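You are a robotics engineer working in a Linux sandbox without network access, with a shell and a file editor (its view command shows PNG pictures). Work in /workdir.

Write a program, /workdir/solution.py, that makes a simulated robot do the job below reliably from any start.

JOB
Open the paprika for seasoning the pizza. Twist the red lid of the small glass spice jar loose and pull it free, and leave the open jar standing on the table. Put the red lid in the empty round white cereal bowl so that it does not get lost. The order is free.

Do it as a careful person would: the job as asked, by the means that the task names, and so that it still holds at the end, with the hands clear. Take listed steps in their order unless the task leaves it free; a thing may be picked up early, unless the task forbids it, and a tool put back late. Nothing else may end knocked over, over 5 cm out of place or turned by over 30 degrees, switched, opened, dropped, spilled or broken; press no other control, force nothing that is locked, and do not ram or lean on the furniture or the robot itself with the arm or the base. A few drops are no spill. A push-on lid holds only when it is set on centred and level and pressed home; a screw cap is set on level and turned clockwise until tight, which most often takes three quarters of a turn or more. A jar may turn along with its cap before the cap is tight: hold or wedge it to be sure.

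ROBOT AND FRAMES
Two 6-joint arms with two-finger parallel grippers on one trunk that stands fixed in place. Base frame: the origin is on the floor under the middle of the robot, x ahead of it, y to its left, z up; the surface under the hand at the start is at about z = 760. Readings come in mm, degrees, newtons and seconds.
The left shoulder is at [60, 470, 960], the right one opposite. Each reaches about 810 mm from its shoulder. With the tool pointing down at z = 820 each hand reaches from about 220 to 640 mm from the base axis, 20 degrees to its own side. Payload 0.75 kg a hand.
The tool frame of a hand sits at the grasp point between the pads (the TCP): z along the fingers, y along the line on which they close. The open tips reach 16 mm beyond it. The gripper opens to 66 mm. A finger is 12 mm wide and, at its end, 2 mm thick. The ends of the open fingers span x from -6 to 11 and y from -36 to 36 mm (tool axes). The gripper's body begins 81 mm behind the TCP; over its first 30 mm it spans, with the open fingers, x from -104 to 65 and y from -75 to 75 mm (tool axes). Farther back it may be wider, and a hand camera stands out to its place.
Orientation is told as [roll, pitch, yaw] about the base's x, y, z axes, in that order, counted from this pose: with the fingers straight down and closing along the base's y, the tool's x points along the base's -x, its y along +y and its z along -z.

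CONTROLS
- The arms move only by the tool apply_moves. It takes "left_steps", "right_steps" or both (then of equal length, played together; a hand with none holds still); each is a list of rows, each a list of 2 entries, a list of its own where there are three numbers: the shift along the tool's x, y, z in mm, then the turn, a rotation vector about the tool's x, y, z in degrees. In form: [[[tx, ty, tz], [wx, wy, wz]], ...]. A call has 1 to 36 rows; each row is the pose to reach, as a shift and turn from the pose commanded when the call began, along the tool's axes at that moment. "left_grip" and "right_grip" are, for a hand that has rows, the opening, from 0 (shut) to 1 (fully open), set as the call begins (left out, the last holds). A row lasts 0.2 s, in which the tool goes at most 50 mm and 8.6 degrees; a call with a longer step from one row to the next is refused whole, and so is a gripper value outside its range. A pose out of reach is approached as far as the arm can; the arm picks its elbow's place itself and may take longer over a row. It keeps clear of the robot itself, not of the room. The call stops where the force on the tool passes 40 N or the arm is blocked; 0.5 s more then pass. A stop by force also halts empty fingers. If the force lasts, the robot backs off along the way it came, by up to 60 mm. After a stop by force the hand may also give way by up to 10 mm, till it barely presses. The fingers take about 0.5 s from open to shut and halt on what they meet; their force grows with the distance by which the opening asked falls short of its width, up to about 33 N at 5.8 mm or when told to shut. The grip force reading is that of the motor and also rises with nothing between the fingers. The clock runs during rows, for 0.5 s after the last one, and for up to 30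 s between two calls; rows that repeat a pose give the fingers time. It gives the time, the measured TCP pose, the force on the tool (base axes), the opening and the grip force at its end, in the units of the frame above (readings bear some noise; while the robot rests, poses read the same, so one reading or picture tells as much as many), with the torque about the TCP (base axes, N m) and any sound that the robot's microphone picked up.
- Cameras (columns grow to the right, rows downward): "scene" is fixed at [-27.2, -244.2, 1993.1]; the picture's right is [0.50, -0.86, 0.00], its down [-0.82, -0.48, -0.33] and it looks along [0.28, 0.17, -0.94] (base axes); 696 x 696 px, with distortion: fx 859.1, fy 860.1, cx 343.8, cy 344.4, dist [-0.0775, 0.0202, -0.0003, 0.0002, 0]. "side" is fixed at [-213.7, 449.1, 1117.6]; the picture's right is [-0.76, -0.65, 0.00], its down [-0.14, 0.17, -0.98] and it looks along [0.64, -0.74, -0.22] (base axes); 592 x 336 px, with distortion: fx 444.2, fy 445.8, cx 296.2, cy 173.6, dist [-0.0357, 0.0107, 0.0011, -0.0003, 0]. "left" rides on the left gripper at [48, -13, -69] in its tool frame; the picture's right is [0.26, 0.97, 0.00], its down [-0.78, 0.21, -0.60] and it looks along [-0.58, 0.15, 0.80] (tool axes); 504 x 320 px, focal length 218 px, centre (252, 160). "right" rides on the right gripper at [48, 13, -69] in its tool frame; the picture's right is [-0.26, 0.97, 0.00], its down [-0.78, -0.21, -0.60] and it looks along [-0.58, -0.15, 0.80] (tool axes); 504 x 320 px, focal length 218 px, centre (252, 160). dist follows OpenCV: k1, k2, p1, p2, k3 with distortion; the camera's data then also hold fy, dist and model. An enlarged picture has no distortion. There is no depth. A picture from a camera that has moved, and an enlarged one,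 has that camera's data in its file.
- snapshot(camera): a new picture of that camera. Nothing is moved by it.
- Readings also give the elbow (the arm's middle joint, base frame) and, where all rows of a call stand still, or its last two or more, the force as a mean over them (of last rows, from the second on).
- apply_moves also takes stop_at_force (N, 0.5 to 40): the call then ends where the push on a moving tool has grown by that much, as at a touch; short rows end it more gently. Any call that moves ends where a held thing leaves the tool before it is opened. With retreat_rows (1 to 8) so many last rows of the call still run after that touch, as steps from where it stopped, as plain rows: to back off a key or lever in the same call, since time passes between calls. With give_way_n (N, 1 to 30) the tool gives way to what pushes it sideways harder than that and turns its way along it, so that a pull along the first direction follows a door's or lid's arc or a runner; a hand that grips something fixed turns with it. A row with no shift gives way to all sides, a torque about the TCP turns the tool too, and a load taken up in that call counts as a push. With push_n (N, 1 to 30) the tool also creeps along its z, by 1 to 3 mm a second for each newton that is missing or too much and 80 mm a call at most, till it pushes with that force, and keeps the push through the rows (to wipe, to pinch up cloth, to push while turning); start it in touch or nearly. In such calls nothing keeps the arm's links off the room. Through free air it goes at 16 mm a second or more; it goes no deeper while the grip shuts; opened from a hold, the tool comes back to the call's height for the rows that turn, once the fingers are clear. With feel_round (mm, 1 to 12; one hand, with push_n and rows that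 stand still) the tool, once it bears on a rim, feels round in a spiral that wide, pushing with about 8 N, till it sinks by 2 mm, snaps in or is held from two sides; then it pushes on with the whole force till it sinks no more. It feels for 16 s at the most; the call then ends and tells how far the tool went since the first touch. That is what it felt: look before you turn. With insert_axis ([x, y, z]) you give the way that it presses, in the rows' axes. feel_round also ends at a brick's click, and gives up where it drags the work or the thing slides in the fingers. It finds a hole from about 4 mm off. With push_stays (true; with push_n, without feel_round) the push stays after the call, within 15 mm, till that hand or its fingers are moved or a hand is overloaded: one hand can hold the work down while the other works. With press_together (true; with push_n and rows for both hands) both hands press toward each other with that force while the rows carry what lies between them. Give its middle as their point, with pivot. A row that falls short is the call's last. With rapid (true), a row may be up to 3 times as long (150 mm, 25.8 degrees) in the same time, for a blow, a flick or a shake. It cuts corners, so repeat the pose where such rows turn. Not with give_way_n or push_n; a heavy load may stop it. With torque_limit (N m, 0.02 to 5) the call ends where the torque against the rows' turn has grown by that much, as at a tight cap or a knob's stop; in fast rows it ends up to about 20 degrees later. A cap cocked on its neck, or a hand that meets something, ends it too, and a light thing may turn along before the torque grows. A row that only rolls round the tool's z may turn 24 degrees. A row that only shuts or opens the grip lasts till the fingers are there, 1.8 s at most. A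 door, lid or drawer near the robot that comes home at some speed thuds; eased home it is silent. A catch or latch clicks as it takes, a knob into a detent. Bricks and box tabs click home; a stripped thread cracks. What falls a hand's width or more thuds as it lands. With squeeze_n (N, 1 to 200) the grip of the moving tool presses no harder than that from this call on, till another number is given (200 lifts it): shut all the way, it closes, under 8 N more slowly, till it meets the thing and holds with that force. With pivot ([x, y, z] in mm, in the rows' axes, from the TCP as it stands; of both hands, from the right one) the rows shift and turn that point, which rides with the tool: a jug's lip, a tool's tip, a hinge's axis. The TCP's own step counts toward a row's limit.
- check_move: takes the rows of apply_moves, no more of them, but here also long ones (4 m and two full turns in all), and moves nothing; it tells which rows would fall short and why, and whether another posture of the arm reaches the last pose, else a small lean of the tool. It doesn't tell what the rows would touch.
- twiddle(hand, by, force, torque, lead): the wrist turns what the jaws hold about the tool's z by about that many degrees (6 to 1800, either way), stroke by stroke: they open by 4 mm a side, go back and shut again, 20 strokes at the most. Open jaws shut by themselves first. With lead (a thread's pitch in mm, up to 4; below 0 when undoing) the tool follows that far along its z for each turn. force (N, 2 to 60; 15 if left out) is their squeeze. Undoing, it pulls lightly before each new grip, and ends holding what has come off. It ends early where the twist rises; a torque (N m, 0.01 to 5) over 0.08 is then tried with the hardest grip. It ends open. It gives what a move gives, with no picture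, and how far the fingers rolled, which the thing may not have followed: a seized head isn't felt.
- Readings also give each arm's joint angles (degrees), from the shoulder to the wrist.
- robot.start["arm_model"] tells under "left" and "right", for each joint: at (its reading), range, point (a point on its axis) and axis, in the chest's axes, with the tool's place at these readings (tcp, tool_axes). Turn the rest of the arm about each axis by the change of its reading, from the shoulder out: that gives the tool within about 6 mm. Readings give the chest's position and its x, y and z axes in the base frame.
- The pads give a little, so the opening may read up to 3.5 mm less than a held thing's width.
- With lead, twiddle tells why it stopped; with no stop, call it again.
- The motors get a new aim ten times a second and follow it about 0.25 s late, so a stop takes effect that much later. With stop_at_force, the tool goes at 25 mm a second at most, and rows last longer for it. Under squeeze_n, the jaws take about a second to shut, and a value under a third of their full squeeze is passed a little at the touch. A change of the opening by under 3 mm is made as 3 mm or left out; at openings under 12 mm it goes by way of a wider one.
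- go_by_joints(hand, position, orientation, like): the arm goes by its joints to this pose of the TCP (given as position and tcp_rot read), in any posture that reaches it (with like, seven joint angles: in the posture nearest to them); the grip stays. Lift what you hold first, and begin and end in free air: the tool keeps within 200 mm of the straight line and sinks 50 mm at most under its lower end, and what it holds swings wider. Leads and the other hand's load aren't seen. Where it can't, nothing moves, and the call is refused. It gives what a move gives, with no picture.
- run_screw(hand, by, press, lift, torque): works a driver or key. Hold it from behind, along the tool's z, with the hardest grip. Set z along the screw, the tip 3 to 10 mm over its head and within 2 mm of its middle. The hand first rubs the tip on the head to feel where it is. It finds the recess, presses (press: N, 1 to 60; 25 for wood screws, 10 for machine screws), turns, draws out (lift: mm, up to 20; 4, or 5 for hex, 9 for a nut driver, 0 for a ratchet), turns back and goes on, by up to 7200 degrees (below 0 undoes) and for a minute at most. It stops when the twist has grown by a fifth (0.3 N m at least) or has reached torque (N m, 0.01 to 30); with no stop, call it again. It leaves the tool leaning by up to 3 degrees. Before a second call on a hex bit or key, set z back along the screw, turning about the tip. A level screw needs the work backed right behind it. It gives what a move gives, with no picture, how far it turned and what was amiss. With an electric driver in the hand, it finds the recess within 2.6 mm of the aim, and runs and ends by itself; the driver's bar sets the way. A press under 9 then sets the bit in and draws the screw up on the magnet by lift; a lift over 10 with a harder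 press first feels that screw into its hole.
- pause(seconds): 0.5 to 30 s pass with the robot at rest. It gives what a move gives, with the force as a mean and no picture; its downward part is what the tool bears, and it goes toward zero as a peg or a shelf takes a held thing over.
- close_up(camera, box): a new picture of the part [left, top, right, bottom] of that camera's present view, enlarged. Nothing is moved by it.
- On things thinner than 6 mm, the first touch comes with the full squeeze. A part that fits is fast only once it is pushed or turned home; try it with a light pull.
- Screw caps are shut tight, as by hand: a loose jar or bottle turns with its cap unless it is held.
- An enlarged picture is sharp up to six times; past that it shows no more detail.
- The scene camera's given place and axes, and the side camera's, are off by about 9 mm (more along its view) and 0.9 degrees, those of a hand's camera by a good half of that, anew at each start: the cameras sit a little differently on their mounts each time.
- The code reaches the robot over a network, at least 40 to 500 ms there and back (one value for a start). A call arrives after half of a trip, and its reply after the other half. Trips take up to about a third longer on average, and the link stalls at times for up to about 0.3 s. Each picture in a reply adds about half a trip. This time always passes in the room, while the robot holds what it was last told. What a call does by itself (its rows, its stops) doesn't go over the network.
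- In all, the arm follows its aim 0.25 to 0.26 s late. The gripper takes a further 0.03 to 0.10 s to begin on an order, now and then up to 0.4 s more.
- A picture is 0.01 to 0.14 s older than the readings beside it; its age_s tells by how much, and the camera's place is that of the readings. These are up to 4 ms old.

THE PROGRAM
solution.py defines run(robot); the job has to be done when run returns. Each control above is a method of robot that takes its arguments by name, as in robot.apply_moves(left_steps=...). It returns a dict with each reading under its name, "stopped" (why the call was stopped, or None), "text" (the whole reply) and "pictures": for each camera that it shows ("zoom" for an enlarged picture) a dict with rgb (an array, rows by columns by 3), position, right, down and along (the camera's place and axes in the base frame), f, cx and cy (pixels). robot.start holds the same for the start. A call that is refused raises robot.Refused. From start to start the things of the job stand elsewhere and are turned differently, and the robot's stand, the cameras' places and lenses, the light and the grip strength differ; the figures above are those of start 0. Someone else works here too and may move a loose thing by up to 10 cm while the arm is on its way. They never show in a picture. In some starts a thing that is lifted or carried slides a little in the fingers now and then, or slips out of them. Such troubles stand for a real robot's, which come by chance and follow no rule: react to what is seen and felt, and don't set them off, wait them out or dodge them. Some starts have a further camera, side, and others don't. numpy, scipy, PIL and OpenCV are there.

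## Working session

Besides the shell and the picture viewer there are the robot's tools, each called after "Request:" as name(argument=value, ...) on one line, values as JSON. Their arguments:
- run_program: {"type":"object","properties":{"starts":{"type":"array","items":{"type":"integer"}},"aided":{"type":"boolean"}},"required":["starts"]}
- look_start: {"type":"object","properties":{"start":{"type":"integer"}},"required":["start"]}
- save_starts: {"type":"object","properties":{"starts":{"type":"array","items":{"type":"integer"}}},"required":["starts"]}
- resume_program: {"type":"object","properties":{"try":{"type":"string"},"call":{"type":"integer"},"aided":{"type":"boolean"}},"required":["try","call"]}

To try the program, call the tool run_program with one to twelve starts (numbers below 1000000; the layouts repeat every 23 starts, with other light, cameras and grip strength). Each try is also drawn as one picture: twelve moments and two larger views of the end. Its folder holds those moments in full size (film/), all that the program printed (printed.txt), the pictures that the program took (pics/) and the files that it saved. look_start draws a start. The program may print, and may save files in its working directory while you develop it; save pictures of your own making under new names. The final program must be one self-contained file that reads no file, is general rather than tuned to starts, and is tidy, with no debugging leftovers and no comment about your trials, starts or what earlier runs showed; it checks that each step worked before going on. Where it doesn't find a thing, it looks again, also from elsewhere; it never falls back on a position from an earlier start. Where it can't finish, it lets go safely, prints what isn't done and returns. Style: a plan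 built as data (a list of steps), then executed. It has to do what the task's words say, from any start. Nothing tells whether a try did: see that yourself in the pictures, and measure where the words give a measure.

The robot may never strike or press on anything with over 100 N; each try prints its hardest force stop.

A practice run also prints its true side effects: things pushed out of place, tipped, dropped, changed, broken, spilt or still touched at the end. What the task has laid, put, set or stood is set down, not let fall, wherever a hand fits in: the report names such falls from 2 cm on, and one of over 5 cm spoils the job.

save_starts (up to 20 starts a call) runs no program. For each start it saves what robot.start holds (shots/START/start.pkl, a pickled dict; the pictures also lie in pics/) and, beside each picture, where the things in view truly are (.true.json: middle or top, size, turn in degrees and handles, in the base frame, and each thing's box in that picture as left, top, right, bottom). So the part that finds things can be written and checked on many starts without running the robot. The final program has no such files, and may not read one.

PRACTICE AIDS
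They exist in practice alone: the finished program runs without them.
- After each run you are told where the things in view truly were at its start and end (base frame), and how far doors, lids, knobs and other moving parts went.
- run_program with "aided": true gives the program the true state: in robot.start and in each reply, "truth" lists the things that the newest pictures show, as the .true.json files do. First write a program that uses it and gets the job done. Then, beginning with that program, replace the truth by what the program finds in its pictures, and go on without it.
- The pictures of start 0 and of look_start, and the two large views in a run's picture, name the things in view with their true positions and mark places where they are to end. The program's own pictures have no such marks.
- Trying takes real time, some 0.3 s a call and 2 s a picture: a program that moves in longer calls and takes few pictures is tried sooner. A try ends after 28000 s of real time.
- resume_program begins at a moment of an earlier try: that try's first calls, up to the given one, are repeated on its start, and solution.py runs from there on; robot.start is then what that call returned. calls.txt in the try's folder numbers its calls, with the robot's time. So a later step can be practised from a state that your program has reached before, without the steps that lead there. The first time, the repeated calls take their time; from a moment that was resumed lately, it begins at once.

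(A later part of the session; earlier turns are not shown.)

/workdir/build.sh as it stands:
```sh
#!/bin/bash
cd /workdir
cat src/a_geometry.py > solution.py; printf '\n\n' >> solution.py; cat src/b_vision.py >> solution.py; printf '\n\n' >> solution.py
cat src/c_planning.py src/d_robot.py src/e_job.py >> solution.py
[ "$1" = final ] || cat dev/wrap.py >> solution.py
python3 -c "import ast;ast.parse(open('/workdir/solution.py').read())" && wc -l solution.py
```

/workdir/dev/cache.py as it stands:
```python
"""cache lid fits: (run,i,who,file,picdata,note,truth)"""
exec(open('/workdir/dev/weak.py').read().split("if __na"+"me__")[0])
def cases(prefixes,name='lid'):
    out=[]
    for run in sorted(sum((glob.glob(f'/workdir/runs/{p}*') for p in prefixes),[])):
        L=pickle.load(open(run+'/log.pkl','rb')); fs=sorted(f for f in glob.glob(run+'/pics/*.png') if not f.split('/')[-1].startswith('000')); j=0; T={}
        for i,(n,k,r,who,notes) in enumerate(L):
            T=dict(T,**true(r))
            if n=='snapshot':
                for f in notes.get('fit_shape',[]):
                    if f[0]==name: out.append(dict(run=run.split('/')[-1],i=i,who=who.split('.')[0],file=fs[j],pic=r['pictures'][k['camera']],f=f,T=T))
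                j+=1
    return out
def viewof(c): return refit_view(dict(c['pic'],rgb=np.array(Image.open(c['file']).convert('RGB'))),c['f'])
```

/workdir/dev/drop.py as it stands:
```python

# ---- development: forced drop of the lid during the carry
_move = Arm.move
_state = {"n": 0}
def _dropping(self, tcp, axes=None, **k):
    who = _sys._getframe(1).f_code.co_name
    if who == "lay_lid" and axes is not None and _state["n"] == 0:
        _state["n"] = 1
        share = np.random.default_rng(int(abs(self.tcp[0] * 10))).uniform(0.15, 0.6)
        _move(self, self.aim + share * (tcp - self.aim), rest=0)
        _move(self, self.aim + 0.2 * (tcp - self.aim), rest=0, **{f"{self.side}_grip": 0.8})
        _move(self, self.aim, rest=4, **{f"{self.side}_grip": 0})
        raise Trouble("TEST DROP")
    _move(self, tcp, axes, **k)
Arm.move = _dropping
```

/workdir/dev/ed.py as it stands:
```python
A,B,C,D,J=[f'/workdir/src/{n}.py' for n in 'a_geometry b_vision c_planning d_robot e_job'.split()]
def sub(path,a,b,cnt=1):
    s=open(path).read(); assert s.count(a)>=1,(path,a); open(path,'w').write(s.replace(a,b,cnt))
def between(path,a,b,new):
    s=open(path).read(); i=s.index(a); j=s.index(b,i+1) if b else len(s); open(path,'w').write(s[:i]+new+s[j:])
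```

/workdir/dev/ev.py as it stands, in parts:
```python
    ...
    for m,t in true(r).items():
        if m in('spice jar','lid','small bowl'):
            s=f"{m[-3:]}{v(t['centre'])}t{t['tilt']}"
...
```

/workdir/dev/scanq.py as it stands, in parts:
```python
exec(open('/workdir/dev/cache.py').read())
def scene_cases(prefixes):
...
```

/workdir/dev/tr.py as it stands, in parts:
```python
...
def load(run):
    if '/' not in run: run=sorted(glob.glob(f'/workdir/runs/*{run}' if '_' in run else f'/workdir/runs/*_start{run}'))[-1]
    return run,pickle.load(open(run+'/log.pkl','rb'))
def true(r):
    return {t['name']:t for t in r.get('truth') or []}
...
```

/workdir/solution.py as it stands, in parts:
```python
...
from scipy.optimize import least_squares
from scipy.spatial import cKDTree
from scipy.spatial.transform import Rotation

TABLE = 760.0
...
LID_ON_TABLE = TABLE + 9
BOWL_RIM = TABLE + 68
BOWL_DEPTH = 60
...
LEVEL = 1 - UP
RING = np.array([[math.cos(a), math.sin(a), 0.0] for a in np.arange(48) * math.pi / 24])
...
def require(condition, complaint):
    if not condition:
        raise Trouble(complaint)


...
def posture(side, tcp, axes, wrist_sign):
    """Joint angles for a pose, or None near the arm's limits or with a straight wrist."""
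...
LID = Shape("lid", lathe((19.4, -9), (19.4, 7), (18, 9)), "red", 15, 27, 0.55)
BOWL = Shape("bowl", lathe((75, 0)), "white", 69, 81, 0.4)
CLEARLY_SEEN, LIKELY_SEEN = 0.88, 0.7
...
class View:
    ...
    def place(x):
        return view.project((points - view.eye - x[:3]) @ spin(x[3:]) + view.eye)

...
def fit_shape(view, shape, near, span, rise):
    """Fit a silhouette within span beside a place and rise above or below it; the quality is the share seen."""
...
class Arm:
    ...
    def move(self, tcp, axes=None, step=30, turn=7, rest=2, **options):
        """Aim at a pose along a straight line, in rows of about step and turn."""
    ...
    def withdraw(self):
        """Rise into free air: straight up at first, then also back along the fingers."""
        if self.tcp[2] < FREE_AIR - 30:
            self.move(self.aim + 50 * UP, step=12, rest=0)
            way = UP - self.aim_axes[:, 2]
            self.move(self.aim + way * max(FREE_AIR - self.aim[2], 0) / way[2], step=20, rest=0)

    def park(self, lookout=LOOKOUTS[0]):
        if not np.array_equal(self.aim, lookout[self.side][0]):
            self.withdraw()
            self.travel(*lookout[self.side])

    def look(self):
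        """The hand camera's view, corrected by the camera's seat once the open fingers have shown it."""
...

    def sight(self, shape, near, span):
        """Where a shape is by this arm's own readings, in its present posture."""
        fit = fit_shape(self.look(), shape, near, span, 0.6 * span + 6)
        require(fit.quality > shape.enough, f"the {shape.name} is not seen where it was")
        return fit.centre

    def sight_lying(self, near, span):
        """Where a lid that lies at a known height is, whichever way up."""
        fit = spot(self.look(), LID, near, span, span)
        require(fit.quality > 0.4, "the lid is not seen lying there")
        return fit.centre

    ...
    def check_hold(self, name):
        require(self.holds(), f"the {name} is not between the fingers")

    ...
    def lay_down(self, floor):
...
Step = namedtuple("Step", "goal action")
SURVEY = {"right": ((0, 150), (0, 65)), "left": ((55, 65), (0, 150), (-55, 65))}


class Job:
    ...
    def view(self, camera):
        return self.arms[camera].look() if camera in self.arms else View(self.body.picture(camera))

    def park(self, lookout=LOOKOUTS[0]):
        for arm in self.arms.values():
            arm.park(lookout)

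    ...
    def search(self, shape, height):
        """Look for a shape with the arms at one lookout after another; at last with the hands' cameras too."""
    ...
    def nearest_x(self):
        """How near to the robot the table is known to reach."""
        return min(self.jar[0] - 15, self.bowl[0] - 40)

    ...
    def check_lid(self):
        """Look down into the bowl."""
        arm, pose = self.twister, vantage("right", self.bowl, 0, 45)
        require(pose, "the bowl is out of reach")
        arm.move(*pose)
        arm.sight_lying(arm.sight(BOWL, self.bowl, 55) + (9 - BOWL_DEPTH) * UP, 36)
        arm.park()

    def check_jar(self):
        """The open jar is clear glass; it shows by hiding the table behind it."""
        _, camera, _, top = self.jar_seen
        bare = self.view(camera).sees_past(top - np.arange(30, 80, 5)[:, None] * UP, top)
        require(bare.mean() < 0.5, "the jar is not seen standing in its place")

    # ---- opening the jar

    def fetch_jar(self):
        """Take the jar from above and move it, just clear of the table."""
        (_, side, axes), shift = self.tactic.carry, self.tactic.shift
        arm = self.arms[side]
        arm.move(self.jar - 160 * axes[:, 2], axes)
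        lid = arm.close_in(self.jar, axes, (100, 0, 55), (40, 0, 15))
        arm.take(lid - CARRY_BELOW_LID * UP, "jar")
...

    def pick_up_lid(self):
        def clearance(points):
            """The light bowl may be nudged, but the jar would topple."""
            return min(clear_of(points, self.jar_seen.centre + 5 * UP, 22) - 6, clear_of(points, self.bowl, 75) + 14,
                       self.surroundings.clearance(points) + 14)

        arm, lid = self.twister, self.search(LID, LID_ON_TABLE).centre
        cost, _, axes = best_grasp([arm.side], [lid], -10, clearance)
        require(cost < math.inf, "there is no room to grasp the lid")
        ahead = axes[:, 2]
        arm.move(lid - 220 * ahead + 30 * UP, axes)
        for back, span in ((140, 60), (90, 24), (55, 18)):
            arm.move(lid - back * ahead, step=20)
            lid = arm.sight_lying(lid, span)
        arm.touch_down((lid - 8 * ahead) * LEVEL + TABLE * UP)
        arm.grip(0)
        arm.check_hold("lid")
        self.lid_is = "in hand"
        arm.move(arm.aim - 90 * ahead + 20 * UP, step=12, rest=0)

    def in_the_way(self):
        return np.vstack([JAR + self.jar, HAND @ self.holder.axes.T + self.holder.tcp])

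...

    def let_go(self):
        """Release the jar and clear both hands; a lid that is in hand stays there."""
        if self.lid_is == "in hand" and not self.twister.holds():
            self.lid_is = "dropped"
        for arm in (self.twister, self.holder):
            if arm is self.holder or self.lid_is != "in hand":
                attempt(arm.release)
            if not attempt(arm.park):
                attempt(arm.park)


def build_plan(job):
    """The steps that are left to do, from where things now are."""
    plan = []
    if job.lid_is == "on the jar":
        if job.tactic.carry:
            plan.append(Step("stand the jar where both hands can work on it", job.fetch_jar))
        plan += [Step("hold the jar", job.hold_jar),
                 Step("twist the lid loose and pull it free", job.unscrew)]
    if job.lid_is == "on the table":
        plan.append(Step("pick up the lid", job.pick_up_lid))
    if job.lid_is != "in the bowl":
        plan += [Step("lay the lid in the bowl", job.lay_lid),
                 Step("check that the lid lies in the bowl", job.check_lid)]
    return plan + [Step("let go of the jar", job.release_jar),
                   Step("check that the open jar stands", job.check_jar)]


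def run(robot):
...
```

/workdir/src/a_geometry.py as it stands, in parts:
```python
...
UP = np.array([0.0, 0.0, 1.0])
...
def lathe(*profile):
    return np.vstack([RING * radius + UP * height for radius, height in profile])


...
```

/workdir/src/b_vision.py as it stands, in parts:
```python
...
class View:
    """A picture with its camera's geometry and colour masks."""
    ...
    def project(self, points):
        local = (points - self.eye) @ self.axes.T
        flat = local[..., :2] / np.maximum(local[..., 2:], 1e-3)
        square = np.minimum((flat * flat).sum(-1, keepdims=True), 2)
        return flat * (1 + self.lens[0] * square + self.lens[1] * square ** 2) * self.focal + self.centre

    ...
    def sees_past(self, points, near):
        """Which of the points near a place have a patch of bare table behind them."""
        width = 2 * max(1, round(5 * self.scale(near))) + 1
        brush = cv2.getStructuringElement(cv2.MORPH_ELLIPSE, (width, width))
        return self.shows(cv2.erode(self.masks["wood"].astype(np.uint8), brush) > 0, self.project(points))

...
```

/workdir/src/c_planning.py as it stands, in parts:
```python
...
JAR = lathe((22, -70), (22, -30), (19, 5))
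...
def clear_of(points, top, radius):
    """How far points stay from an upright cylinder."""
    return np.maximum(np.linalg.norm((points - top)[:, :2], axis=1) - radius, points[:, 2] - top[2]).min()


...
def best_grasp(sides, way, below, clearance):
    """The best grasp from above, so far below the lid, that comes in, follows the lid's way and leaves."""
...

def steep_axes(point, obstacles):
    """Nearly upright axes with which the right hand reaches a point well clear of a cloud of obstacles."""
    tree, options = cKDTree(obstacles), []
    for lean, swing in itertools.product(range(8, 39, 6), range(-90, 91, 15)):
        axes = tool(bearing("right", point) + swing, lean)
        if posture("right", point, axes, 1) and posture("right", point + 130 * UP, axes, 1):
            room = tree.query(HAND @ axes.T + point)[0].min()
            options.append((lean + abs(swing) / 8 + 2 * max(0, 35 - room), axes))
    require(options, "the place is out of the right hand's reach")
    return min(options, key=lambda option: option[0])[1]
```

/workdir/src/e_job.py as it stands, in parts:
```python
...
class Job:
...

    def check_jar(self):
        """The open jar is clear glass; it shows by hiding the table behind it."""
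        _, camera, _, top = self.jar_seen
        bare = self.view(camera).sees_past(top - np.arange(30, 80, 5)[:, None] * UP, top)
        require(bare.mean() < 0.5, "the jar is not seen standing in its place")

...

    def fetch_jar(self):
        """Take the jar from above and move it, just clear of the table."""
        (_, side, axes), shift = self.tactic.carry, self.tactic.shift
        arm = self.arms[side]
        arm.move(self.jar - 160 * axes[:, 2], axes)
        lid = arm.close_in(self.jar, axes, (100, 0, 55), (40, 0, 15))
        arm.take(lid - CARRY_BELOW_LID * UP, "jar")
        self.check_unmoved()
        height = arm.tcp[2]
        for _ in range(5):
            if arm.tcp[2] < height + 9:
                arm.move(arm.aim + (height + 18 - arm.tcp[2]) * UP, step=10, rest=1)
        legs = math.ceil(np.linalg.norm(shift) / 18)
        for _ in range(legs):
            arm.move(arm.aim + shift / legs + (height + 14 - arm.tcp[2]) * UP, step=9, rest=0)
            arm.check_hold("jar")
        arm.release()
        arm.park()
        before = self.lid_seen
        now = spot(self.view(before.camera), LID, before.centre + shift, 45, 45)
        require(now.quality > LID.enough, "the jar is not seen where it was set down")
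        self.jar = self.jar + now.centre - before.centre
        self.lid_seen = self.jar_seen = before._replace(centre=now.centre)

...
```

View /workdir/pics/bowl_low.png

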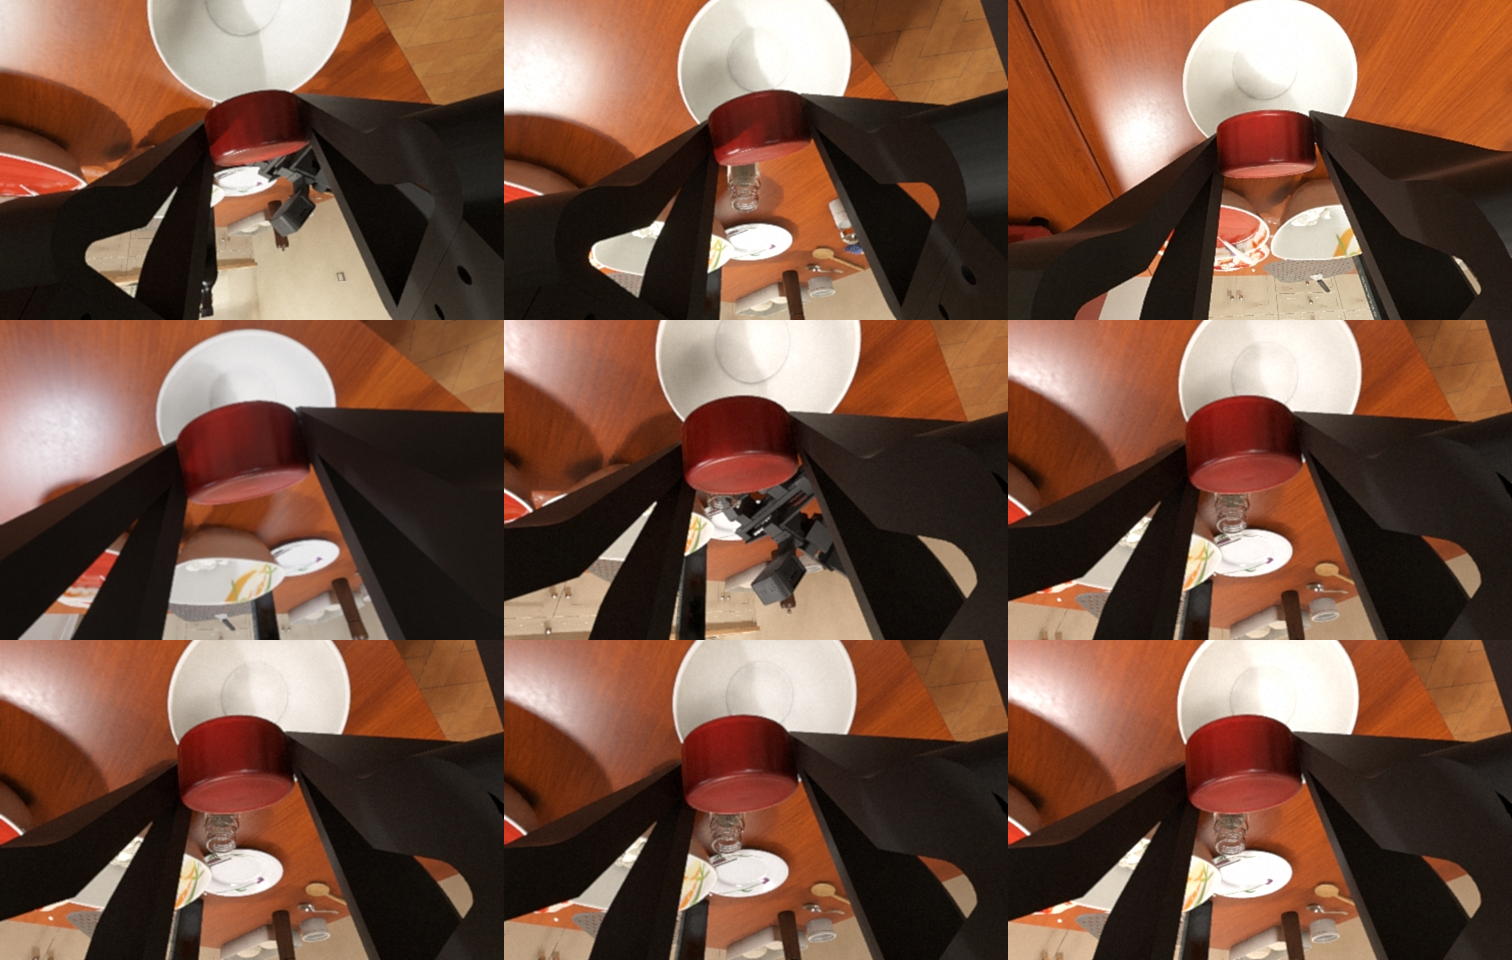

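```bash
cd /workdir && python3 - <<'E'
import sys; sys.path.insert(0,'dev')
exec(open('dev/cache.py').read())
cs=[c for c in cases(['012','013','014','015','016','017'],'bowl') if c['who'].startswith('lay')]
rows=[]
for c in cs:
    f=c['f']; eye,ax=f[5],f[6]
    # camera->tool
    C=np.array([[-0.26,0.97,0],[-0.78,-0.21,-0.60],[-0.58,-0.15,0.80]])
    p=C.T@(ax@(f[3]-eye))+[48,13,-69]
    rows.append((*np.round(p),round(f[4],2),c['run'],c['file']))
rows.sort(key=lambda r:r[3])
for r in rows[:22]+rows[22::5]: print(*r[:5])
ims=[np.array(Image.open(r[5]).convert('RGB')) for r in rows[-30::5]]
Image.fromarray(np.vstack([np.hstack(ims[i:i+3]) for i in range(0,len(ims),3)])).save('pics/bowl_hi.png')
E
```

```text
32.0 -53.0 106.0 0.0 015_start62
8.0 7.0 112.0 0.31 017_start98
-12.0 5.0 117.0 0.35 017_start98
-11.0 7.0 116.0 0.35 017_start98
23.0 8.0 125.0 0.38 017_start109
-12.0 8.0 117.0 0.38 017_start98
-14.0 6.0 117.0 0.38 017_start98
-12.0 8.0 117.0 0.38 017_start98
30.0 11.0 122.0 0.42 016_start62
-5.0 29.0 128.0 0.44 013_start22
-16.0 6.0 125.0 0.44 017_start109
-25.0 22.0 104.0 0.44 017_start99
-7.0 2.0 115.0 0.46 013_start22
8.0 3.0 99.0 0.48 016_start62
-12.0 -10.0 121.0 0.52 012_start0
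-22.0 -11.0 116.0 0.54 015_start64
-58.0 -2.0 79.0 0.54 016_start64
-20.0 -14.0 109.0 0.56 014_start59
-29.0 -9.0 106.0 0.56 017_start111
-34.0 -17.0 112.0 0.58 014_start47
-48.0 -11.0 116.0 0.6 013_start3
-56.0 -6.0 135.0 0.6 014_start46
-46.0 -15.0 129.0 0.6 014_start51
-37.0 -3.0 83.0 0.62 014_start47
-30.0 6.0 86.0 0.65 017_start111
-40.0 -3.0 97.0 0.67 015_start62
-46.0 5.0 95.0 0.69 015_start70
-42.0 3.0 91.0 0.71 013_start3
-53.0 -15.0 127.0 0.71 017_start100
-45.0 -3.0 94.0 0.73 014_start61
-45.0 4.0 95.0 0.73 017_start95
-45.0 4.0 97.0 0.75 014_start56
-41.0 8.0 77.0 0.75 017_start99
-49.0 5.0 88.0 0.77 017_start110
-41.0 4.0 91.0 0.83 014_start47
-50.0 -3.0 106.0 0.88 014_start46
-49.0 3.0 107.0 0.9 013_start11
-41.0 1.0 99.0 0.9 015_start62
-31.0 -4.0 92.0 0.92 014_start59
```

View /workdir/pics/bowl_hi.png

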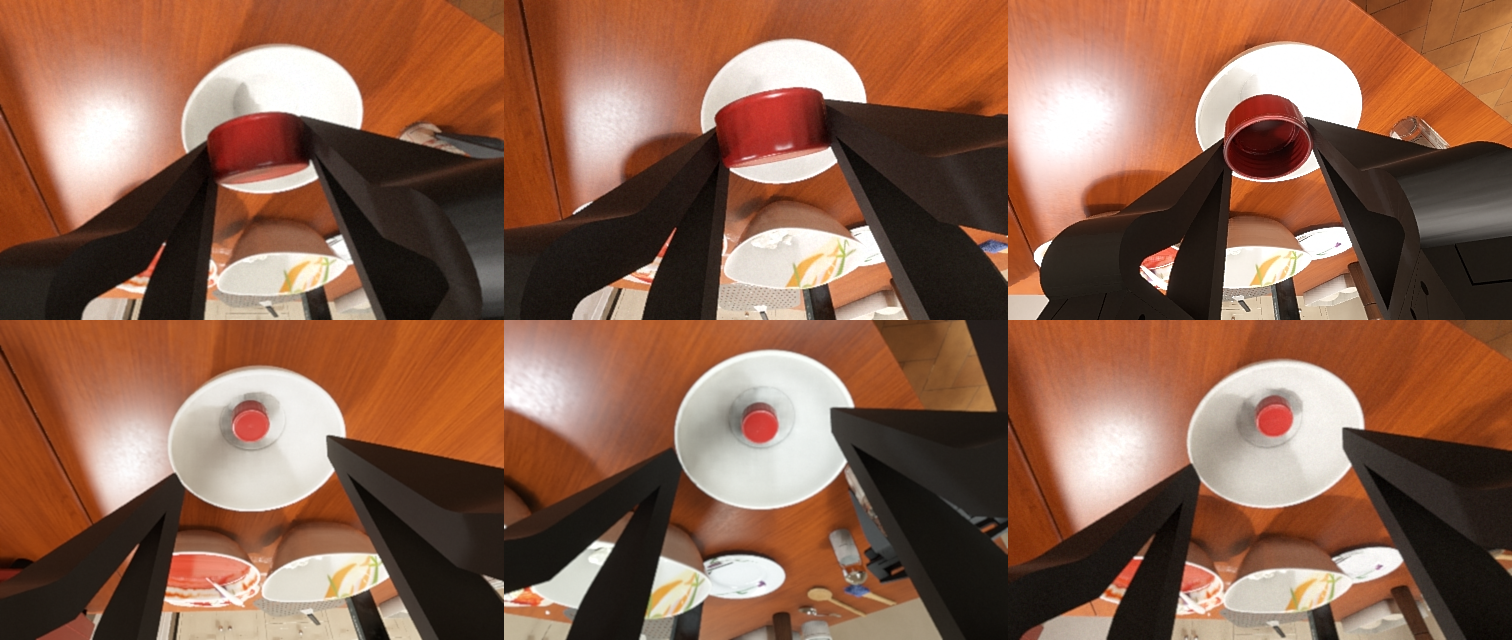

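```bash
cd /workdir && cat dev/weak.py | head -30; cat > dev/jarq.py <<'E'
import sys; sys.path.insert(0,'/workdir/dev')
exec(open('/workdir/dev/cache.py').read())
tiles=[]
for run in sorted(sum((glob.glob(f'/workdir/runs/{p}*') for p in sys.argv[1:]),[])):
    L=pickle.load(open(run+'/log.pkl','rb')); fs=sorted(f for f in glob.glob(run+'/pics/*.png') if not f.split('/')[-1].startswith('000')); j=0
    seen=None; T={}
    for i,(n,k,r,who,notes) in enumerate(L):
        T=dict(T,**true(r))
        if n!='snapshot': continue
        f=fs[j]; j+=1
        for s in notes.get('spot',[]):
            if s[0]=='lid' and s[1][2]>840 and ((('survey.search' in who) and s[2]>0.88) or (who.startswith('fetch_jar') and 'check' not in who)): seen=(k['camera'],s[1])
        if who.startswith('check_jar') and seen:
            v_=View(dict(r['pictures'][k['camera']],rgb=np.array(Image.open(f).convert('RGB')))); top=seen[1]
            m=lambda pts,top=top:v_.sees_past(pts+top,top).mean()
            axis=-np.arange(30,80,5)[:,None]*UP
            r16=lathe((16,-70),(16,-50),(16,-30),(14,-10)); r19=lathe((19,-70),(19,-50),(19,-30),(16,-10))
            print(run.split('/')[-1],k['camera'],'tilt',T.get('spice jar',{}).get('tilt'),*(f'{m(p):.2f}' for p in (axis,r16,r19,JAR)),'| off',*(f'{m(r19,top+o):.2f}' for o in ([-60,0,0],[0,-60,0],[0,60,0])))
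            c=v_.project(top-40*UP).astype(int); im=np.array(Image.open(f).convert('RGB')); im=np.pad(im,((40,40),(40,40),(0,0)))[c[1]:c[1]+80,c[0]:c[0]+80]
            im=cv2.resize(im,None,fx=2.5,fy=2.5,interpolation=cv2.INTER_CUBIC); cv2.putText(im,run.split('_')[-1][5:],(3,14),0,0.5,(255,255,255)); tiles.append(im); break
while len(tiles)%8: tiles.append(tiles[0]*0)
Image.fromarray(np.vstack([np.hstack(tiles[i:i+8]) for i in range(0,len(tiles),8)])).save('/workdir/pics/jars.png')
E
python3 dev/jarq.py 014 015 016 017
```

```text
exec(open("/workdir/dev/hull.py").read().split("if __na"+"me__")[0])
def fits(prefixes,name='lid'):
    out=[]
    for run in sorted(sum((glob.glob(f'/workdir/runs/{p}*') for p in prefixes),[])):
        L=pickle.load(open(run+'/log.pkl','rb')); P=None
        for i,(n,k,r,who,notes) in enumerate(L):
            for f in notes.get('fit_shape',[]):
                if f[0]==name and n=='snapshot':
                    P=P or pics(run,L); out.append((f[4],run.split('/')[-1],i,who.split('.')[0],P[i],f,true(r)))
    return out
def crop(pic,f,shape,centre,txt,half=60):
    w=refit_view(pic,f); u=w.project(centre); img=cv2.copyMakeBorder(pic['rgb'][...,::-1],200,200,200,200,cv2.BORDER_CONSTANT)
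    x,y=(u+200).astype(int); k=240/(2*half); c=cv2.resize(img[y-half:y+half,x-half:x+half],(240,240),interpolation=cv2.INTER_CUBIC)
    for p in w.project(outline(w,shape.body+centre,24)[0]): cv2.circle(c,tuple(((p+200-[x-half,y-half])*k).astype(int).tolist()),1,(0,255,0),-1)
    cv2.putText(c,txt,(2,14),0,.45,(255,255,0),1); return c
if __name__=='__main__':
    F=sorted(fits(sys.argv[1:]),key=lambda t:t[0]); print(len(F),np.percentile([f[0] for f in F],[0,2,5,10,25,50]).round(2).tolist())
    seen=set(); ims=[]
    for q,run,i,who,pic,f,T in F:
        if (run,who) in seen: continue
        seen.add((run,who)); ims.append(crop(pic,f,LID,f[3],f'{run[4:]} {i} {who[:5]} {q:.2f}'))
        if len(ims)==10: break
    cv2.imwrite('/tmp/m0.png',tile(ims,5))
014_start46 scene tilt 0 0.00 0.00 0.00 0.11 | off 1.00 0.98 1.00
014_start47 scene tilt 0 0.00 0.08 0.13 0.33 | off 1.00 0.94 1.00
014_start48 scene tilt 0 0.00 0.00 0.01 0.22 | off 1.00 0.46 0.90
014_start50 scene tilt 0 0.00 0.00 0.01 0.00 | off 0.00 0.00 0.91
014_start51 scene tilt 0 0.00 0.06 0.09 0.19 | off 1.00 1.00 1.00
014_start54 scene tilt 0 0.00 0.00 0.00 0.00 | off 0.00 0.06 0.98
014_start55 scene tilt 0 0.00 0.07 0.06 0.08 | off 1.00 0.78 1.00
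014_start56 scene tilt 0 0.00 0.04 0.10 0.26 | off 1.00 1.00 1.00
014_start58 scene tilt 0 0.00 0.00 0.00 0.17 | off 0.81 0.38 1.00
014_start59 scene tilt 0 0.00 0.00 0.00 0.04 | off 0.98 0.31 1.00
014_start60 side tilt 0 0.00 0.00 0.00 0.00 | off 0.00 0.27 0.00
014_start61 scene tilt 0 0.00 0.00 0.00 0.00 | off 0.58 0.56 1.00
015_start62 scene tilt 0 0.00 0.00 0.00 0.09 | off 1.00 0.59 0.95
015_start64 scene tilt 0 0.10 0.33 0.27 0.31 | off 1.00 0.93 1.00
015_start65 side tilt 0 0.40 0.05 0.09 0.28 | off 0.12 0.29 0.19
015_start66 scene tilt 0 0.20 0.01 0.01 0.08 | off 1.00 1.00 1.00
015_start70 scene tilt 0 0.00 0.01 0.01 0.12 | off 1.00 0.89 0.97
016_start62 scene tilt 0 1.00 0.80 0.77 0.74 | off 0.93 0.06 1.00
016_start64 scene tilt 0 1.00 1.00 1.00 1.00 | off 1.00 1.00 1.00
016_start66 scene tilt 0 1.00 1.00 1.00 1.00 | off 1.00 1.00 1.00
017_start100 scene tilt None 0.00 0.00 0.00 0.00 | off 0.49 0.67 1.00
017_start103 scene tilt None 0.00 0.10 0.11 0.19 | off 0.98 1.00 1.00
017_start108 scene tilt None 0.00 0.00 0.02 0.06 | off 0.85 1.00 1.00
017_start109 scene tilt None 0.00 0.00 0.00 0.00 | off 0.76 1.00 1.00
017_start110 scene tilt None 0.00 0.06 0.06 0.12 | off 1.00 0.85 0.93
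017_start111 scene tilt None 0.00 0.00 0.00 0.00 | off 0.00 0.00 0.00
017_start112 scene tilt None 0.20 0.16 0.16 0.31 | off 1.00 1.00 1.00
017_start113 scene tilt None 0.00 0.11 0.10 0.20 | off 0.95 1.00 1.00
017_start114 scene tilt None 1.00 0.02 0.05 0.16 | off 0.53 0.65 1.00
017_start95 scene tilt None 0.00 0.00 0.02 0.07 | off 0.18 0.70 1.00
017_start99 scene tilt None 0.00 0.00 0.00 0.01 | off 0.00 0.72 0.41
```

View /workdir/pics/jars.png

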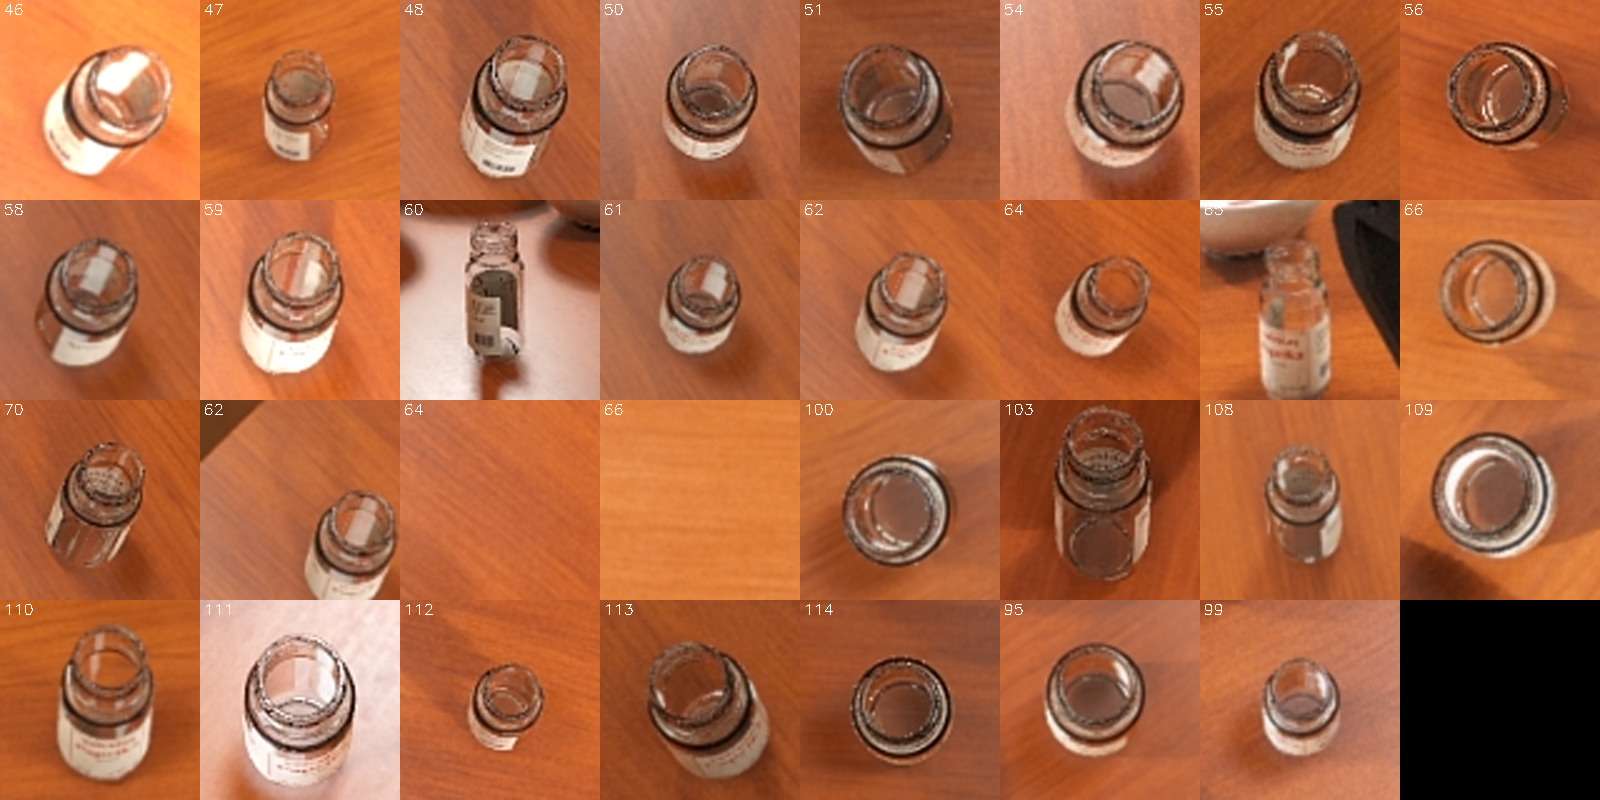

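```bash
cd /workdir && python3 - <<'E'
exec(open('/workdir/dev/ed.py').read())
sub(A,"from scipy.spatial import cKDTree\n","")
sub(B,'"white", 69, 81, 0.4)','"white", 69, 81, 0.33)')
between(C,"\n\ndef steep_axes",None,"\n\n")
between(D,"    def sight(self","    def sight_lying",'''    def sight(self, shape, near, span):
        """Where a shape is by this arm's own readings; if it does not show, look again from farther off."""
        fit = fit_shape(self.look(), shape, near, span, 0.6 * span + 6)
        if fit.quality <= shape.enough:
            self.move(self.aim - 45 * self.aim_axes[:, 2], step=20)
            fit = fit_shape(self.look(), shape, near, span + 10, 0.6 * span + 12)
        require(fit.quality > shape.enough, f"the {shape.name} is not seen where it was")
        return fit.centre

''')
between(J,"        _, camera, _, top = self.jar_seen","    # ---- opening",'''        _, camera, _, top = self.jar_seen
        require(self.view(camera).sees_past(JAR + top, top).mean() < 0.6, "the jar is not seen standing in its place")

''')
between(J,"    def pick_up_lid","        require(cost < math.inf, \"there is no room to grasp",'''    def clear_of_jar(self, points):
        return clear_of(points, self.jar_seen.centre + 5 * UP, 22) - 6

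    def clearance(self, points):
        """The room around the open jar. The light bowl may be brushed, but the jar would topple."""
        return min(self.clear_of_jar(points), clear_of(points, self.bowl, 75) + 14,
                   self.surroundings.clearance(points) + 14)

    def pick_up_lid(self):
        arm, lid = self.twister, self.search(LID, LID_ON_TABLE).centre
        cost, _, axes = best_grasp([arm.side], [lid], -10, self.clearance)
''')
between(J,"    def in_the_way","    def let_go",'''    def carry_lid(self):
        arm = self.twister
        cost, _, axes = best_grasp([arm.side], [self.bowl], BOWL_DEPTH - 24, self.clear_of_jar)
        require(cost < math.inf, "the hand cannot reach into the bowl")
        over = self.bowl - axes @ BOWL_STATIONS[0][0]
        over[2] = self.bowl[2] + 130
        arm.move(arm.aim + max(over[2] - arm.aim[2], 0) * UP, step=15, rest=0)
        arm.move(over, axes, step=20)
        arm.check_hold("lid")

    def lay_lid(self):
        arm, bowl = self.twister, self.bowl
        for offset, span in BOWL_STATIONS:
            arm.move(bowl - arm.aim_axes @ offset, step=20)
            arm.check_hold("lid")
            bowl = arm.sight(BOWL, bowl, span)
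        arm.lay_down(bowl - BOWL_DEPTH * UP)
        self.lid_is = "let go"
        arm.withdraw()

    def put_lid_aside(self):
        """Lay a lid that cannot go into the bowl on the freest patch of table beside the jar."""
        arm = self.twister
        places = [place for place in self.jar * LEVEL + 120 * RING[::2] + TABLE * UP if place[0] > self.nearest_x()]
        for floor in sorted(places, key=lambda place: -self.clearance(place[None])):
            cost, _, axes = best_grasp([arm.side], [floor], -20, self.clearance)
            if cost < math.inf:
                arm.move(floor + 200 * UP, axes)
                arm.move(floor + 130 * UP)
                arm.lay_down(floor)
                self.lid_is = "on the table"
                return

''')
sub(J,'''(0, 150), (-55, 65))}
''','''(0, 150), (-55, 65))}
BOWL_STATIONS = (((-62, 0, 130), 55), ((-48, 0, 95), 15))
''')
between(J,'''    if job.lid_is != "in the bowl":''',"\n\ndef run",'''    if job.lid_is != "in the bowl":
        plan += [Step("carry the lid over to the bowl", job.carry_lid),
                 Step("let go of the jar", job.release_jar),
                 Step("lay the lid in the bowl", job.lay_lid),
                 Step("check that the lid lies in the bowl", job.check_lid)]
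    return plan + [Step("check that the open jar stands", job.check_jar)]
''')
sub(J,'''        arm.sight_lying(arm.sight(BOWL, self.bowl, 55) + (9 - BOWL_DEPTH) * UP, 36)
        arm.park()
''','''        arm.sight_lying(arm.sight(BOWL, self.bowl, 55) + (9 - BOWL_DEPTH) * UP, 36)
        self.park()
''')
sub('/workdir/dev/drop.py','who == "lay_lid"','who == "carry_lid"')
E
tail -5 src/c_planning.py | cat -A | tail -5; ./build.sh; python3 - <<'E'
import sys; sys.path.insert(0,'/workdir')
exec(open('/workdir/solution.py').read().split('# ---- development')[0])
for x in range(230,640,50):
    row=[]
    for y in range(-430,100,50):
        b=np.array([x,y,BOWL_RIM]); c,_,ax=best_grasp(["right"],[b],BOWL_DEPTH-24,lambda p:99)
        if c==math.inf: row.append(' -- '); continue
        over=b-ax@BOWL_STATIONS[0][0]; o2=over.copy(); o2[2]=b[2]+130
        row.append(f"{np.degrees(np.arccos(-ax[2,2])):3.0f}"+(' ' if all(posture('right',p,ax,1) for p in (over,o2,b+15*UP)) else '!'))
    print(x,*row)
E
```

```text
        if posture(side, tcp, axes, 1):$
            return tcp, axes$
    return None$
$
$
958 solution.py
230  --   20    8    8    8   14   14   20   20   20   20 
280   8    8    8    8   14   14   20   20   20   20   20 
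330   8    8    8   14   14   14   20   20   20   20   20 
380  14   14   14   14   14   20   20   20   20   20   26 
430  14   14   14   20   20   20   20   20   20   20   32 
480  20   20   20   20   20   20   20   20   20   32   44!
530  20   20   20   20   20   20   20   20   32   44!  -- 
580  20   20   20   20   20   20   26   32   44!  --   -- 
630  20   20   20   20   20!  32   38   50   --   --   -- 
```

```bash
cd /workdir && ./build.sh && cat dev/drop.py >> solution.py
```

```text
958 solution.py
```

Request:
run_program(starts=[62,64,65,66,67,73,70,61], aided=true)

```text
start 62: the program ran to its end; ended at 271 s after 143 calls; force stops 0; side effects: none; picture: runs/018_start62/film.png
truly, at the start (base frame, mm): spice jar middle [477.0, 172.0, 810.0], turned 57.0 degrees; lid middle [477.0, 172.0, 854.0], turned 57.0 degrees; small bowl middle [393.0, -120.0, 794.0], turned -88.0 degrees; mozzarella piece middle [634.0, 31.0, 795.0], turned -87.0 degrees; mozzarella piece middle [632.0, 56.0, 794.0], turned -80.0 degrees; mozzarella piece middle [664.0, 8.0, 805.0], turned -89.0 degrees; mozzarella piece middle [647.0, 15.0, 784.0], turned -98.0 degrees; salt shaker middle [470.0, 320.0, 804.0], turned -90.0 degrees; mozzarella piece middle [647.0, 39.0, 778.0], turned -88.0 degrees; mozzarella piece middle [671.0, 37.0, 801.0], turned -56.0 degrees; mozzarella crumb middle [627.0, 80.0, 772.0], turned -82.0 degrees; mozzarella piece middle [653.0, 58.0, 791.0], turned -92.0 degrees; mozzarella piece middle [688.0, 2.0, 798.0], turned -91.0 degrees; mozzarella piece middle [675.0, 11.0, 785.0], turned -95.0 degrees; mozzarella piece middle [649.0, 86.0, 790.0], turned -100.0 degrees; mozzarella piece middle [678.0, 37.0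, 786.0], turned -84.0 degrees
truly, at the end (base frame, mm): spice jar middle [381.0, 85.0, 810.0], turned 59.0 degrees; lid middle [384.0, -113.0, 777.0], turned 115.0 degrees; small bowl middle [393.0, -120.0, 794.0], turned -88.0 degrees; salt shaker middle [470.0, 320.0, 804.0], turned -90.0 degrees; pizza pan middle [440.0, -680.0, 769.0], turned -90.0 degrees; pastry brush middle [570.0, 630.0, 766.0], turned -85.0 degrees
Trouble: TEST DROP.
Done: the open jar stands on the table and its lid lies in the bowl.

start 64: the program ran to its end; ended at 344 s after 211 calls; force stops 0; side effects: none; picture: runs/018_start64/film.png
truly, at the start (base frame, mm): spice jar middle [421.0, 64.0, 810.0], turned -4.0 degrees; lid middle [421.0, 64.0, 854.0], turned -4.0 degrees; small bowl middle [500.0, -255.0, 794.0], turned 116.0 degrees; salt shaker middle [520.0, 170.0, 804.0], turned -90.0 degrees
truly, at the end (base frame, mm): spice jar middle [423.0, 64.0, 810.0], turned -4.0 degrees; lid middle [500.0, -261.0, 777.0], turned -89.0 degrees; small bowl middle [498.0, -259.0, 794.0], turned 116.0 degrees; salt shaker middle [520.0, 170.0, 804.0], turned -90.0 degrees; pastry brush middle [620.0, 480.0, 766.0], turned -85.0 degrees
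Trouble: TEST DROP.
Trouble: the lid is not seen lying there.
Done: the open jar stands on the table and its lid lies in the bowl.

start 65: the program ran to its end; ended at 375 s after 272 calls; force stops 0; side effects: none; picture: runs/018_start65/film.png
truly, at the start (base frame, mm): spice jar middle [385.0, 113.0, 810.0], turned 137.0 degrees; lid middle [385.0, 113.0, 854.0], turned 137.0 degrees; small bowl middle [384.0, -129.0, 794.0], turned 179.0 degrees; salt shaker middle [470.0, 220.0, 804.0], turned -90.0 degrees; mozzarella piece middle [634.0, -69.0, 795.0], turned -87.0 degrees; mozzarella piece middle [632.0, -44.0, 794.0], turned -80.0 degrees; mozzarella piece middle [664.0, -92.0, 805.0], turned -89.0 degrees; mozzarella piece middle [653.0, -42.0, 791.0], turned -92.0 degrees; mozzarella piece middle [671.0, -63.0, 801.0], turned -56.0 degrees; mozzarella piece middle [649.0, -14.0, 790.0], turned -100.0 degrees; mozzarella piece middle [688.0, -98.0, 798.0], turned -91.0 degrees; mozzarella piece middle [678.0, -63.0, 786.0], turned -84.0 degrees; square bowl middle [684.0, -35.0, 804.0], turned -90.0 degrees; mozzarella piece middle [699.0, -82.0, 780.0], turned -87.0 degrees; mozzarella piece middle [710.0, -70.0, 795.0], turned -106.0 degrees
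truly, at the end (base frame, mm): spice jar middle [349.0, 53.0, 810.0], turned 145.0 degrees; lid middle [344.0, 4.0, 769.0], turned 68.0 degrees; small bowl middle [384.0, -129.0, 794.0], turned 179.0 degrees; salt shaker middle [470.0, 220.0, 804.0], turned -90.0 degrees
Trouble: TEST DROP.
Trouble: the lid is not seen lying there.
Trouble: there is no room to grasp the lid.
Trouble: the lid is not seen lying there.
Trouble: there is no room to grasp the lid.
Trouble: the lid is not seen lying there.
Trouble: there is no room to grasp the lid.
Trouble: the lid is not seen lying there.
Trouble: there is no room to grasp the lid.
Trouble: the lid is not seen lying there.
Trouble: there is no room to grasp the lid.
Not done: pick up the lid; carry the lid over to the bowl; let go of the jar; lay the lid in the bowl; check that the lid lies in the bowl; check that the open jar stands.

start 66: the program ran to its end; ended at 279 s after 176 calls; force stops 0; side effects: none; picture: runs/018_start66/film.png
truly, at the start (base frame, mm): spice jar middle [363.0, 103.0, 810.0], turned -104.0 degrees; lid middle [363.0, 103.0, 854.0], turned -104.0 degrees; small bowl middle [433.0, -157.0, 794.0], turned -133.0 degrees; salt shaker middle [470.0, 320.0, 804.0], turned -90.0 degrees; mozzarella piece middle [634.0, 31.0, 795.0], turned -87.0 degrees; mozzarella piece middle [632.0, 56.0, 794.0], turned -80.0 degrees; mozzarella piece middle [664.0, 8.0, 805.0], turned -89.0 degrees; mozzarella piece middle [647.0, 15.0, 784.0], turned -98.0 degrees; mozzarella piece middle [647.0, 39.0, 778.0], turned -88.0 degrees; mozzarella piece middle [671.0, 37.0, 801.0], turned -56.0 degrees; mozzarella crumb middle [627.0, 80.0, 772.0], turned -82.0 degrees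; mozzarella piece middle [653.0, 58.0, 791.0], turned -92.0 degrees; mozzarella piece middle [688.0, 2.0, 798.0], turned -91.0 degrees; mozzarella piece middle [649.0, 86.0, 790.0], turned -100.0 degrees
truly, at the end (base frame, mm): spice jar middle [364.0, 105.0, 810.0], turned -97.0 degrees; lid middle [443.0, -153.0, 777.0], turned -103.0 degrees; small bowl middle [435.0, -160.0, 794.0], turned -134.0 degrees; salt shaker middle [470.0, 320.0, 804.0], turned -90.0 degrees; pizza pan middle [440.0, -680.0, 769.0], turned -90.0 degrees
Trouble: TEST DROP.
Trouble: the lid is not seen lying there.
Done: the open jar stands on the table and its lid lies in the bowl.

start 67: the program ran to its end; ended at 257 s after 178 calls; force stops 0; side effects: none; picture: runs/018_start67/film.png
truly, at the start (base frame, mm): spice jar middle [367.0, 84.0, 810.0], turned -99.0 degrees; lid middle [367.0, 84.0, 854.0], turned -99.0 degrees; small bowl middle [437.0, -97.0, 794.0], turned 2.0 degrees; salt shaker middle [470.0, 270.0, 804.0], turned -90.0 degrees; mozzarella piece middle [634.0, -19.0, 795.0], turned -87.0 degrees; mozzarella piece middle [632.0, 5.0, 794.0], turned -80.0 degrees
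truly, at the end (base frame, mm): spice jar middle [362.0, 85.0, 810.0], turned -95.0 degrees; lid middle [445.0, -93.0, 777.0], turned 92.0 degrees; small bowl middle [437.0, -97.0, 794.0], turned 2.0 degrees; salt shaker middle [470.0, 270.0, 804.0], turned -90.0 degrees; pastry brush middle [570.0, 580.0, 766.0], turned -85.0 degrees
Trouble: TEST DROP.
Trouble: the lid is not seen lying there.
Done: the open jar stands on the table and its lid lies in the bowl.

start 73: the program ran to its end; ended at 352 s after 204 calls; force stops 0; side effects: none; picture: runs/018_start73/film.png
truly, at the start (base frame, mm): spice jar middle [445.0, 135.0, 810.0], turned -18.0 degrees; lid middle [445.0, 135.0, 854.0], turned -18.0 degrees; small bowl middle [502.0, -164.0, 794.0], turned -7.0 degrees; salt shaker middle [470.0, 320.0, 804.0], turned -90.0 degrees; mozzarella piece middle [632.0, 56.0, 794.0], turned -80.0 degrees; mozzarella crumb middle [627.0, 80.0, 772.0], turned -82.0 degrees; mozzarella piece middle [649.0, 86.0, 790.0], turned -100.0 degrees; mozzarella piece middle [634.0, 31.0, 795.0], turned -87.0 degrees; mozzarella piece middle [653.0, 58.0, 791.0], turned -92.0 degrees; mozzarella piece middle [647.0, 39.0, 778.0], turned -88.0 degrees; mozzarella piece middle [671.0, 37.0, 801.0], turned -56.0 degrees; mozzarella piece middle [663.0, 65.0, 778.0], turned -104.0 degrees; square bowl middle [684.0, 65.0, 804.0], turned -90.0 degrees; mozzarella piece middle [647.0, 15.0, 784.0], turned -98.0 degrees; mozzarella piece middle [664.0, 8.0, 805.0], turned -89.0 degrees; mozzarella crumb middle [689.0, 126.0, 773.0], turned -75.0 degrees
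truly, at the end (base frame, mm): spice jar middle [452.0, 14.0, 810.0], turned -15.0 degrees; lid middle [503.0, -167.0, 777.0], turned -46.0 degrees; small bowl middle [502.0, -168.0, 794.0], turned -8.0 degrees; salt shaker middle [470.0, 320.0, 804.0], turned -90.0 degrees; pizza pan middle [440.0, -680.0, 769.0], turned -90.0 degrees; pastry brush middle [570.0, 630.0, 766.0], turned -85.0 degrees
Trouble: TEST DROP.
Trouble: the lid is not seen lying there.
Done: the open jar stands on the table and its lid lies in the bowl.

start 70: the program ran to its end; ended at 274 s after 177 calls; force stops 0; side effects: none; picture: runs/018_start70/film.png
truly, at the start (base frame, mm): spice jar middle [338.0, 48.0, 810.0], turned -137.0 degrees; lid middle [338.0, 48.0, 854.0], turned -137.0 degrees; small bowl middle [388.0, -327.0, 794.0], turned 1.0 degrees; salt shaker middle [420.0, 170.0, 804.0], turned -90.0 degrees; mozzarella crumb middle [576.0, -70.0, 772.0], turned -82.0 degrees; mozzarella piece middle [582.0, -95.0, 794.0], turned -80.0 degrees; mozzarella piece middle [599.0, -65.0, 790.0], turned -100.0 degrees; flowered plate middle [636.0, 117.0, 769.0], turned -90.0 degrees; mozzarella piece middle [584.0, -119.0, 795.0], turned -87.0 degrees; mozzarella piece middle [603.0, -92.0, 791.0], turned -92.0 degrees; mozzarella crumb middle [639.0, -24.0, 773.0], turned -75.0 degrees; mozzarella piece middle [613.0, -85.0, 778.0], turned -104.0 degrees; mozzarella piece middle [597.0, -111.0, 778.0], turned -88.0 degrees; square bowl middle [634.0, -85.0, 804.0], turned -90.0 degrees; mozzarella piece middle [621.0, -113.0, 801.0], turned -56.0 degrees; mozzarella crumb middle [627.0, -63.0, 769.0], turned -88.0 degrees
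truly, at the end (base frame, mm): spice jar middle [337.0, 50.0, 810.0], turned -128.0 degrees; lid middle [398.0, -315.0, 777.0], turned 85.0 degrees; small bowl middle [387.0, -322.0, 794.0], turned 1.0 degrees; salt shaker middle [420.0, 170.0, 804.0], turned -90.0 degrees; pastry brush middle [520.0, 480.0, 766.0], turned -85.0 degrees; wooden spoon middle [600.0, 450.0, 768.0], turned -94.0 degrees; mozzarella piece middle [584.0, -119.0, 795.0], turned -87.0 degrees; mozzarella piece middle [614.0, -142.0, 805.0], turned -89.0 degrees; mozzarella piece middle [597.0, -135.0, 784.0], turned -98.0 degrees
Trouble: TEST DROP.
Trouble: the lid is not seen lying there.
Done: the open jar stands on the table and its lid lies in the bowl.

start 61: the program ran to its end; ended at 306 s after 219 calls; force stops 0; side effects: none; picture: runs/018_start61/film.png
truly, at the start (base frame, mm): spice jar middle [452.0, 153.0, 810.0], turned 42.0 degrees; lid middle [452.0, 153.0, 854.0], turned 42.0 degrees; small bowl middle [370.0, -105.0, 794.0], turned 139.0 degrees; salt shaker middle [420.0, 220.0, 804.0], turned -90.0 degrees; mozzarella piece middle [584.0, -69.0, 795.0], turned -87.0 degrees; mozzarella piece middle [582.0, -44.0, 794.0], turned -80.0 degrees; mozzarella piece middle [614.0, -92.0, 805.0], turned -89.0 degrees; mozzarella piece middle [597.0, -85.0, 784.0], turned -98.0 degrees; mozzarella piece middle [603.0, -42.0, 791.0], turned -92.0 degrees; mozzarella piece middle [597.0, -61.0, 778.0], turned -88.0 degrees; mozzarella piece middle [621.0, -63.0, 801.0], turned -56.0 degrees; mozzarella piece middle [599.0, -14.0, 790.0], turned -100.0 degrees; mozzarella piece middle [613.0, -35.0, 778.0], turned -104.0 degrees; mozzarella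 piece middle [625.0, -89.0, 785.0], turned -95.0 degrees; mozzarella piece middle [638.0, -98.0, 798.0], turned -91.0 degrees; square bowl middle [634.0, -35.0, 804.0], turned -90.0 degrees
truly, at the end (base frame, mm): spice jar middle [334.0, 93.0, 810.0], turned 44.0 degrees; lid middle [373.0, -179.0, 777.0], turned 42.0 degrees; small bowl middle [368.0, -183.0, 794.0], turned 137.0 degrees; salt shaker middle [420.0, 220.0, 804.0], turned -90.0 degrees; pastry brush middle [520.0, 530.0, 766.0], turned -85.0 degrees; wooden spoon middle [600.0, 500.0, 768.0], turned -94.0 degrees
Trouble: TEST DROP.
Trouble: the lid is not seen lying there.
Done: the open jar stands on the table and its lid lies in the bowl.
```

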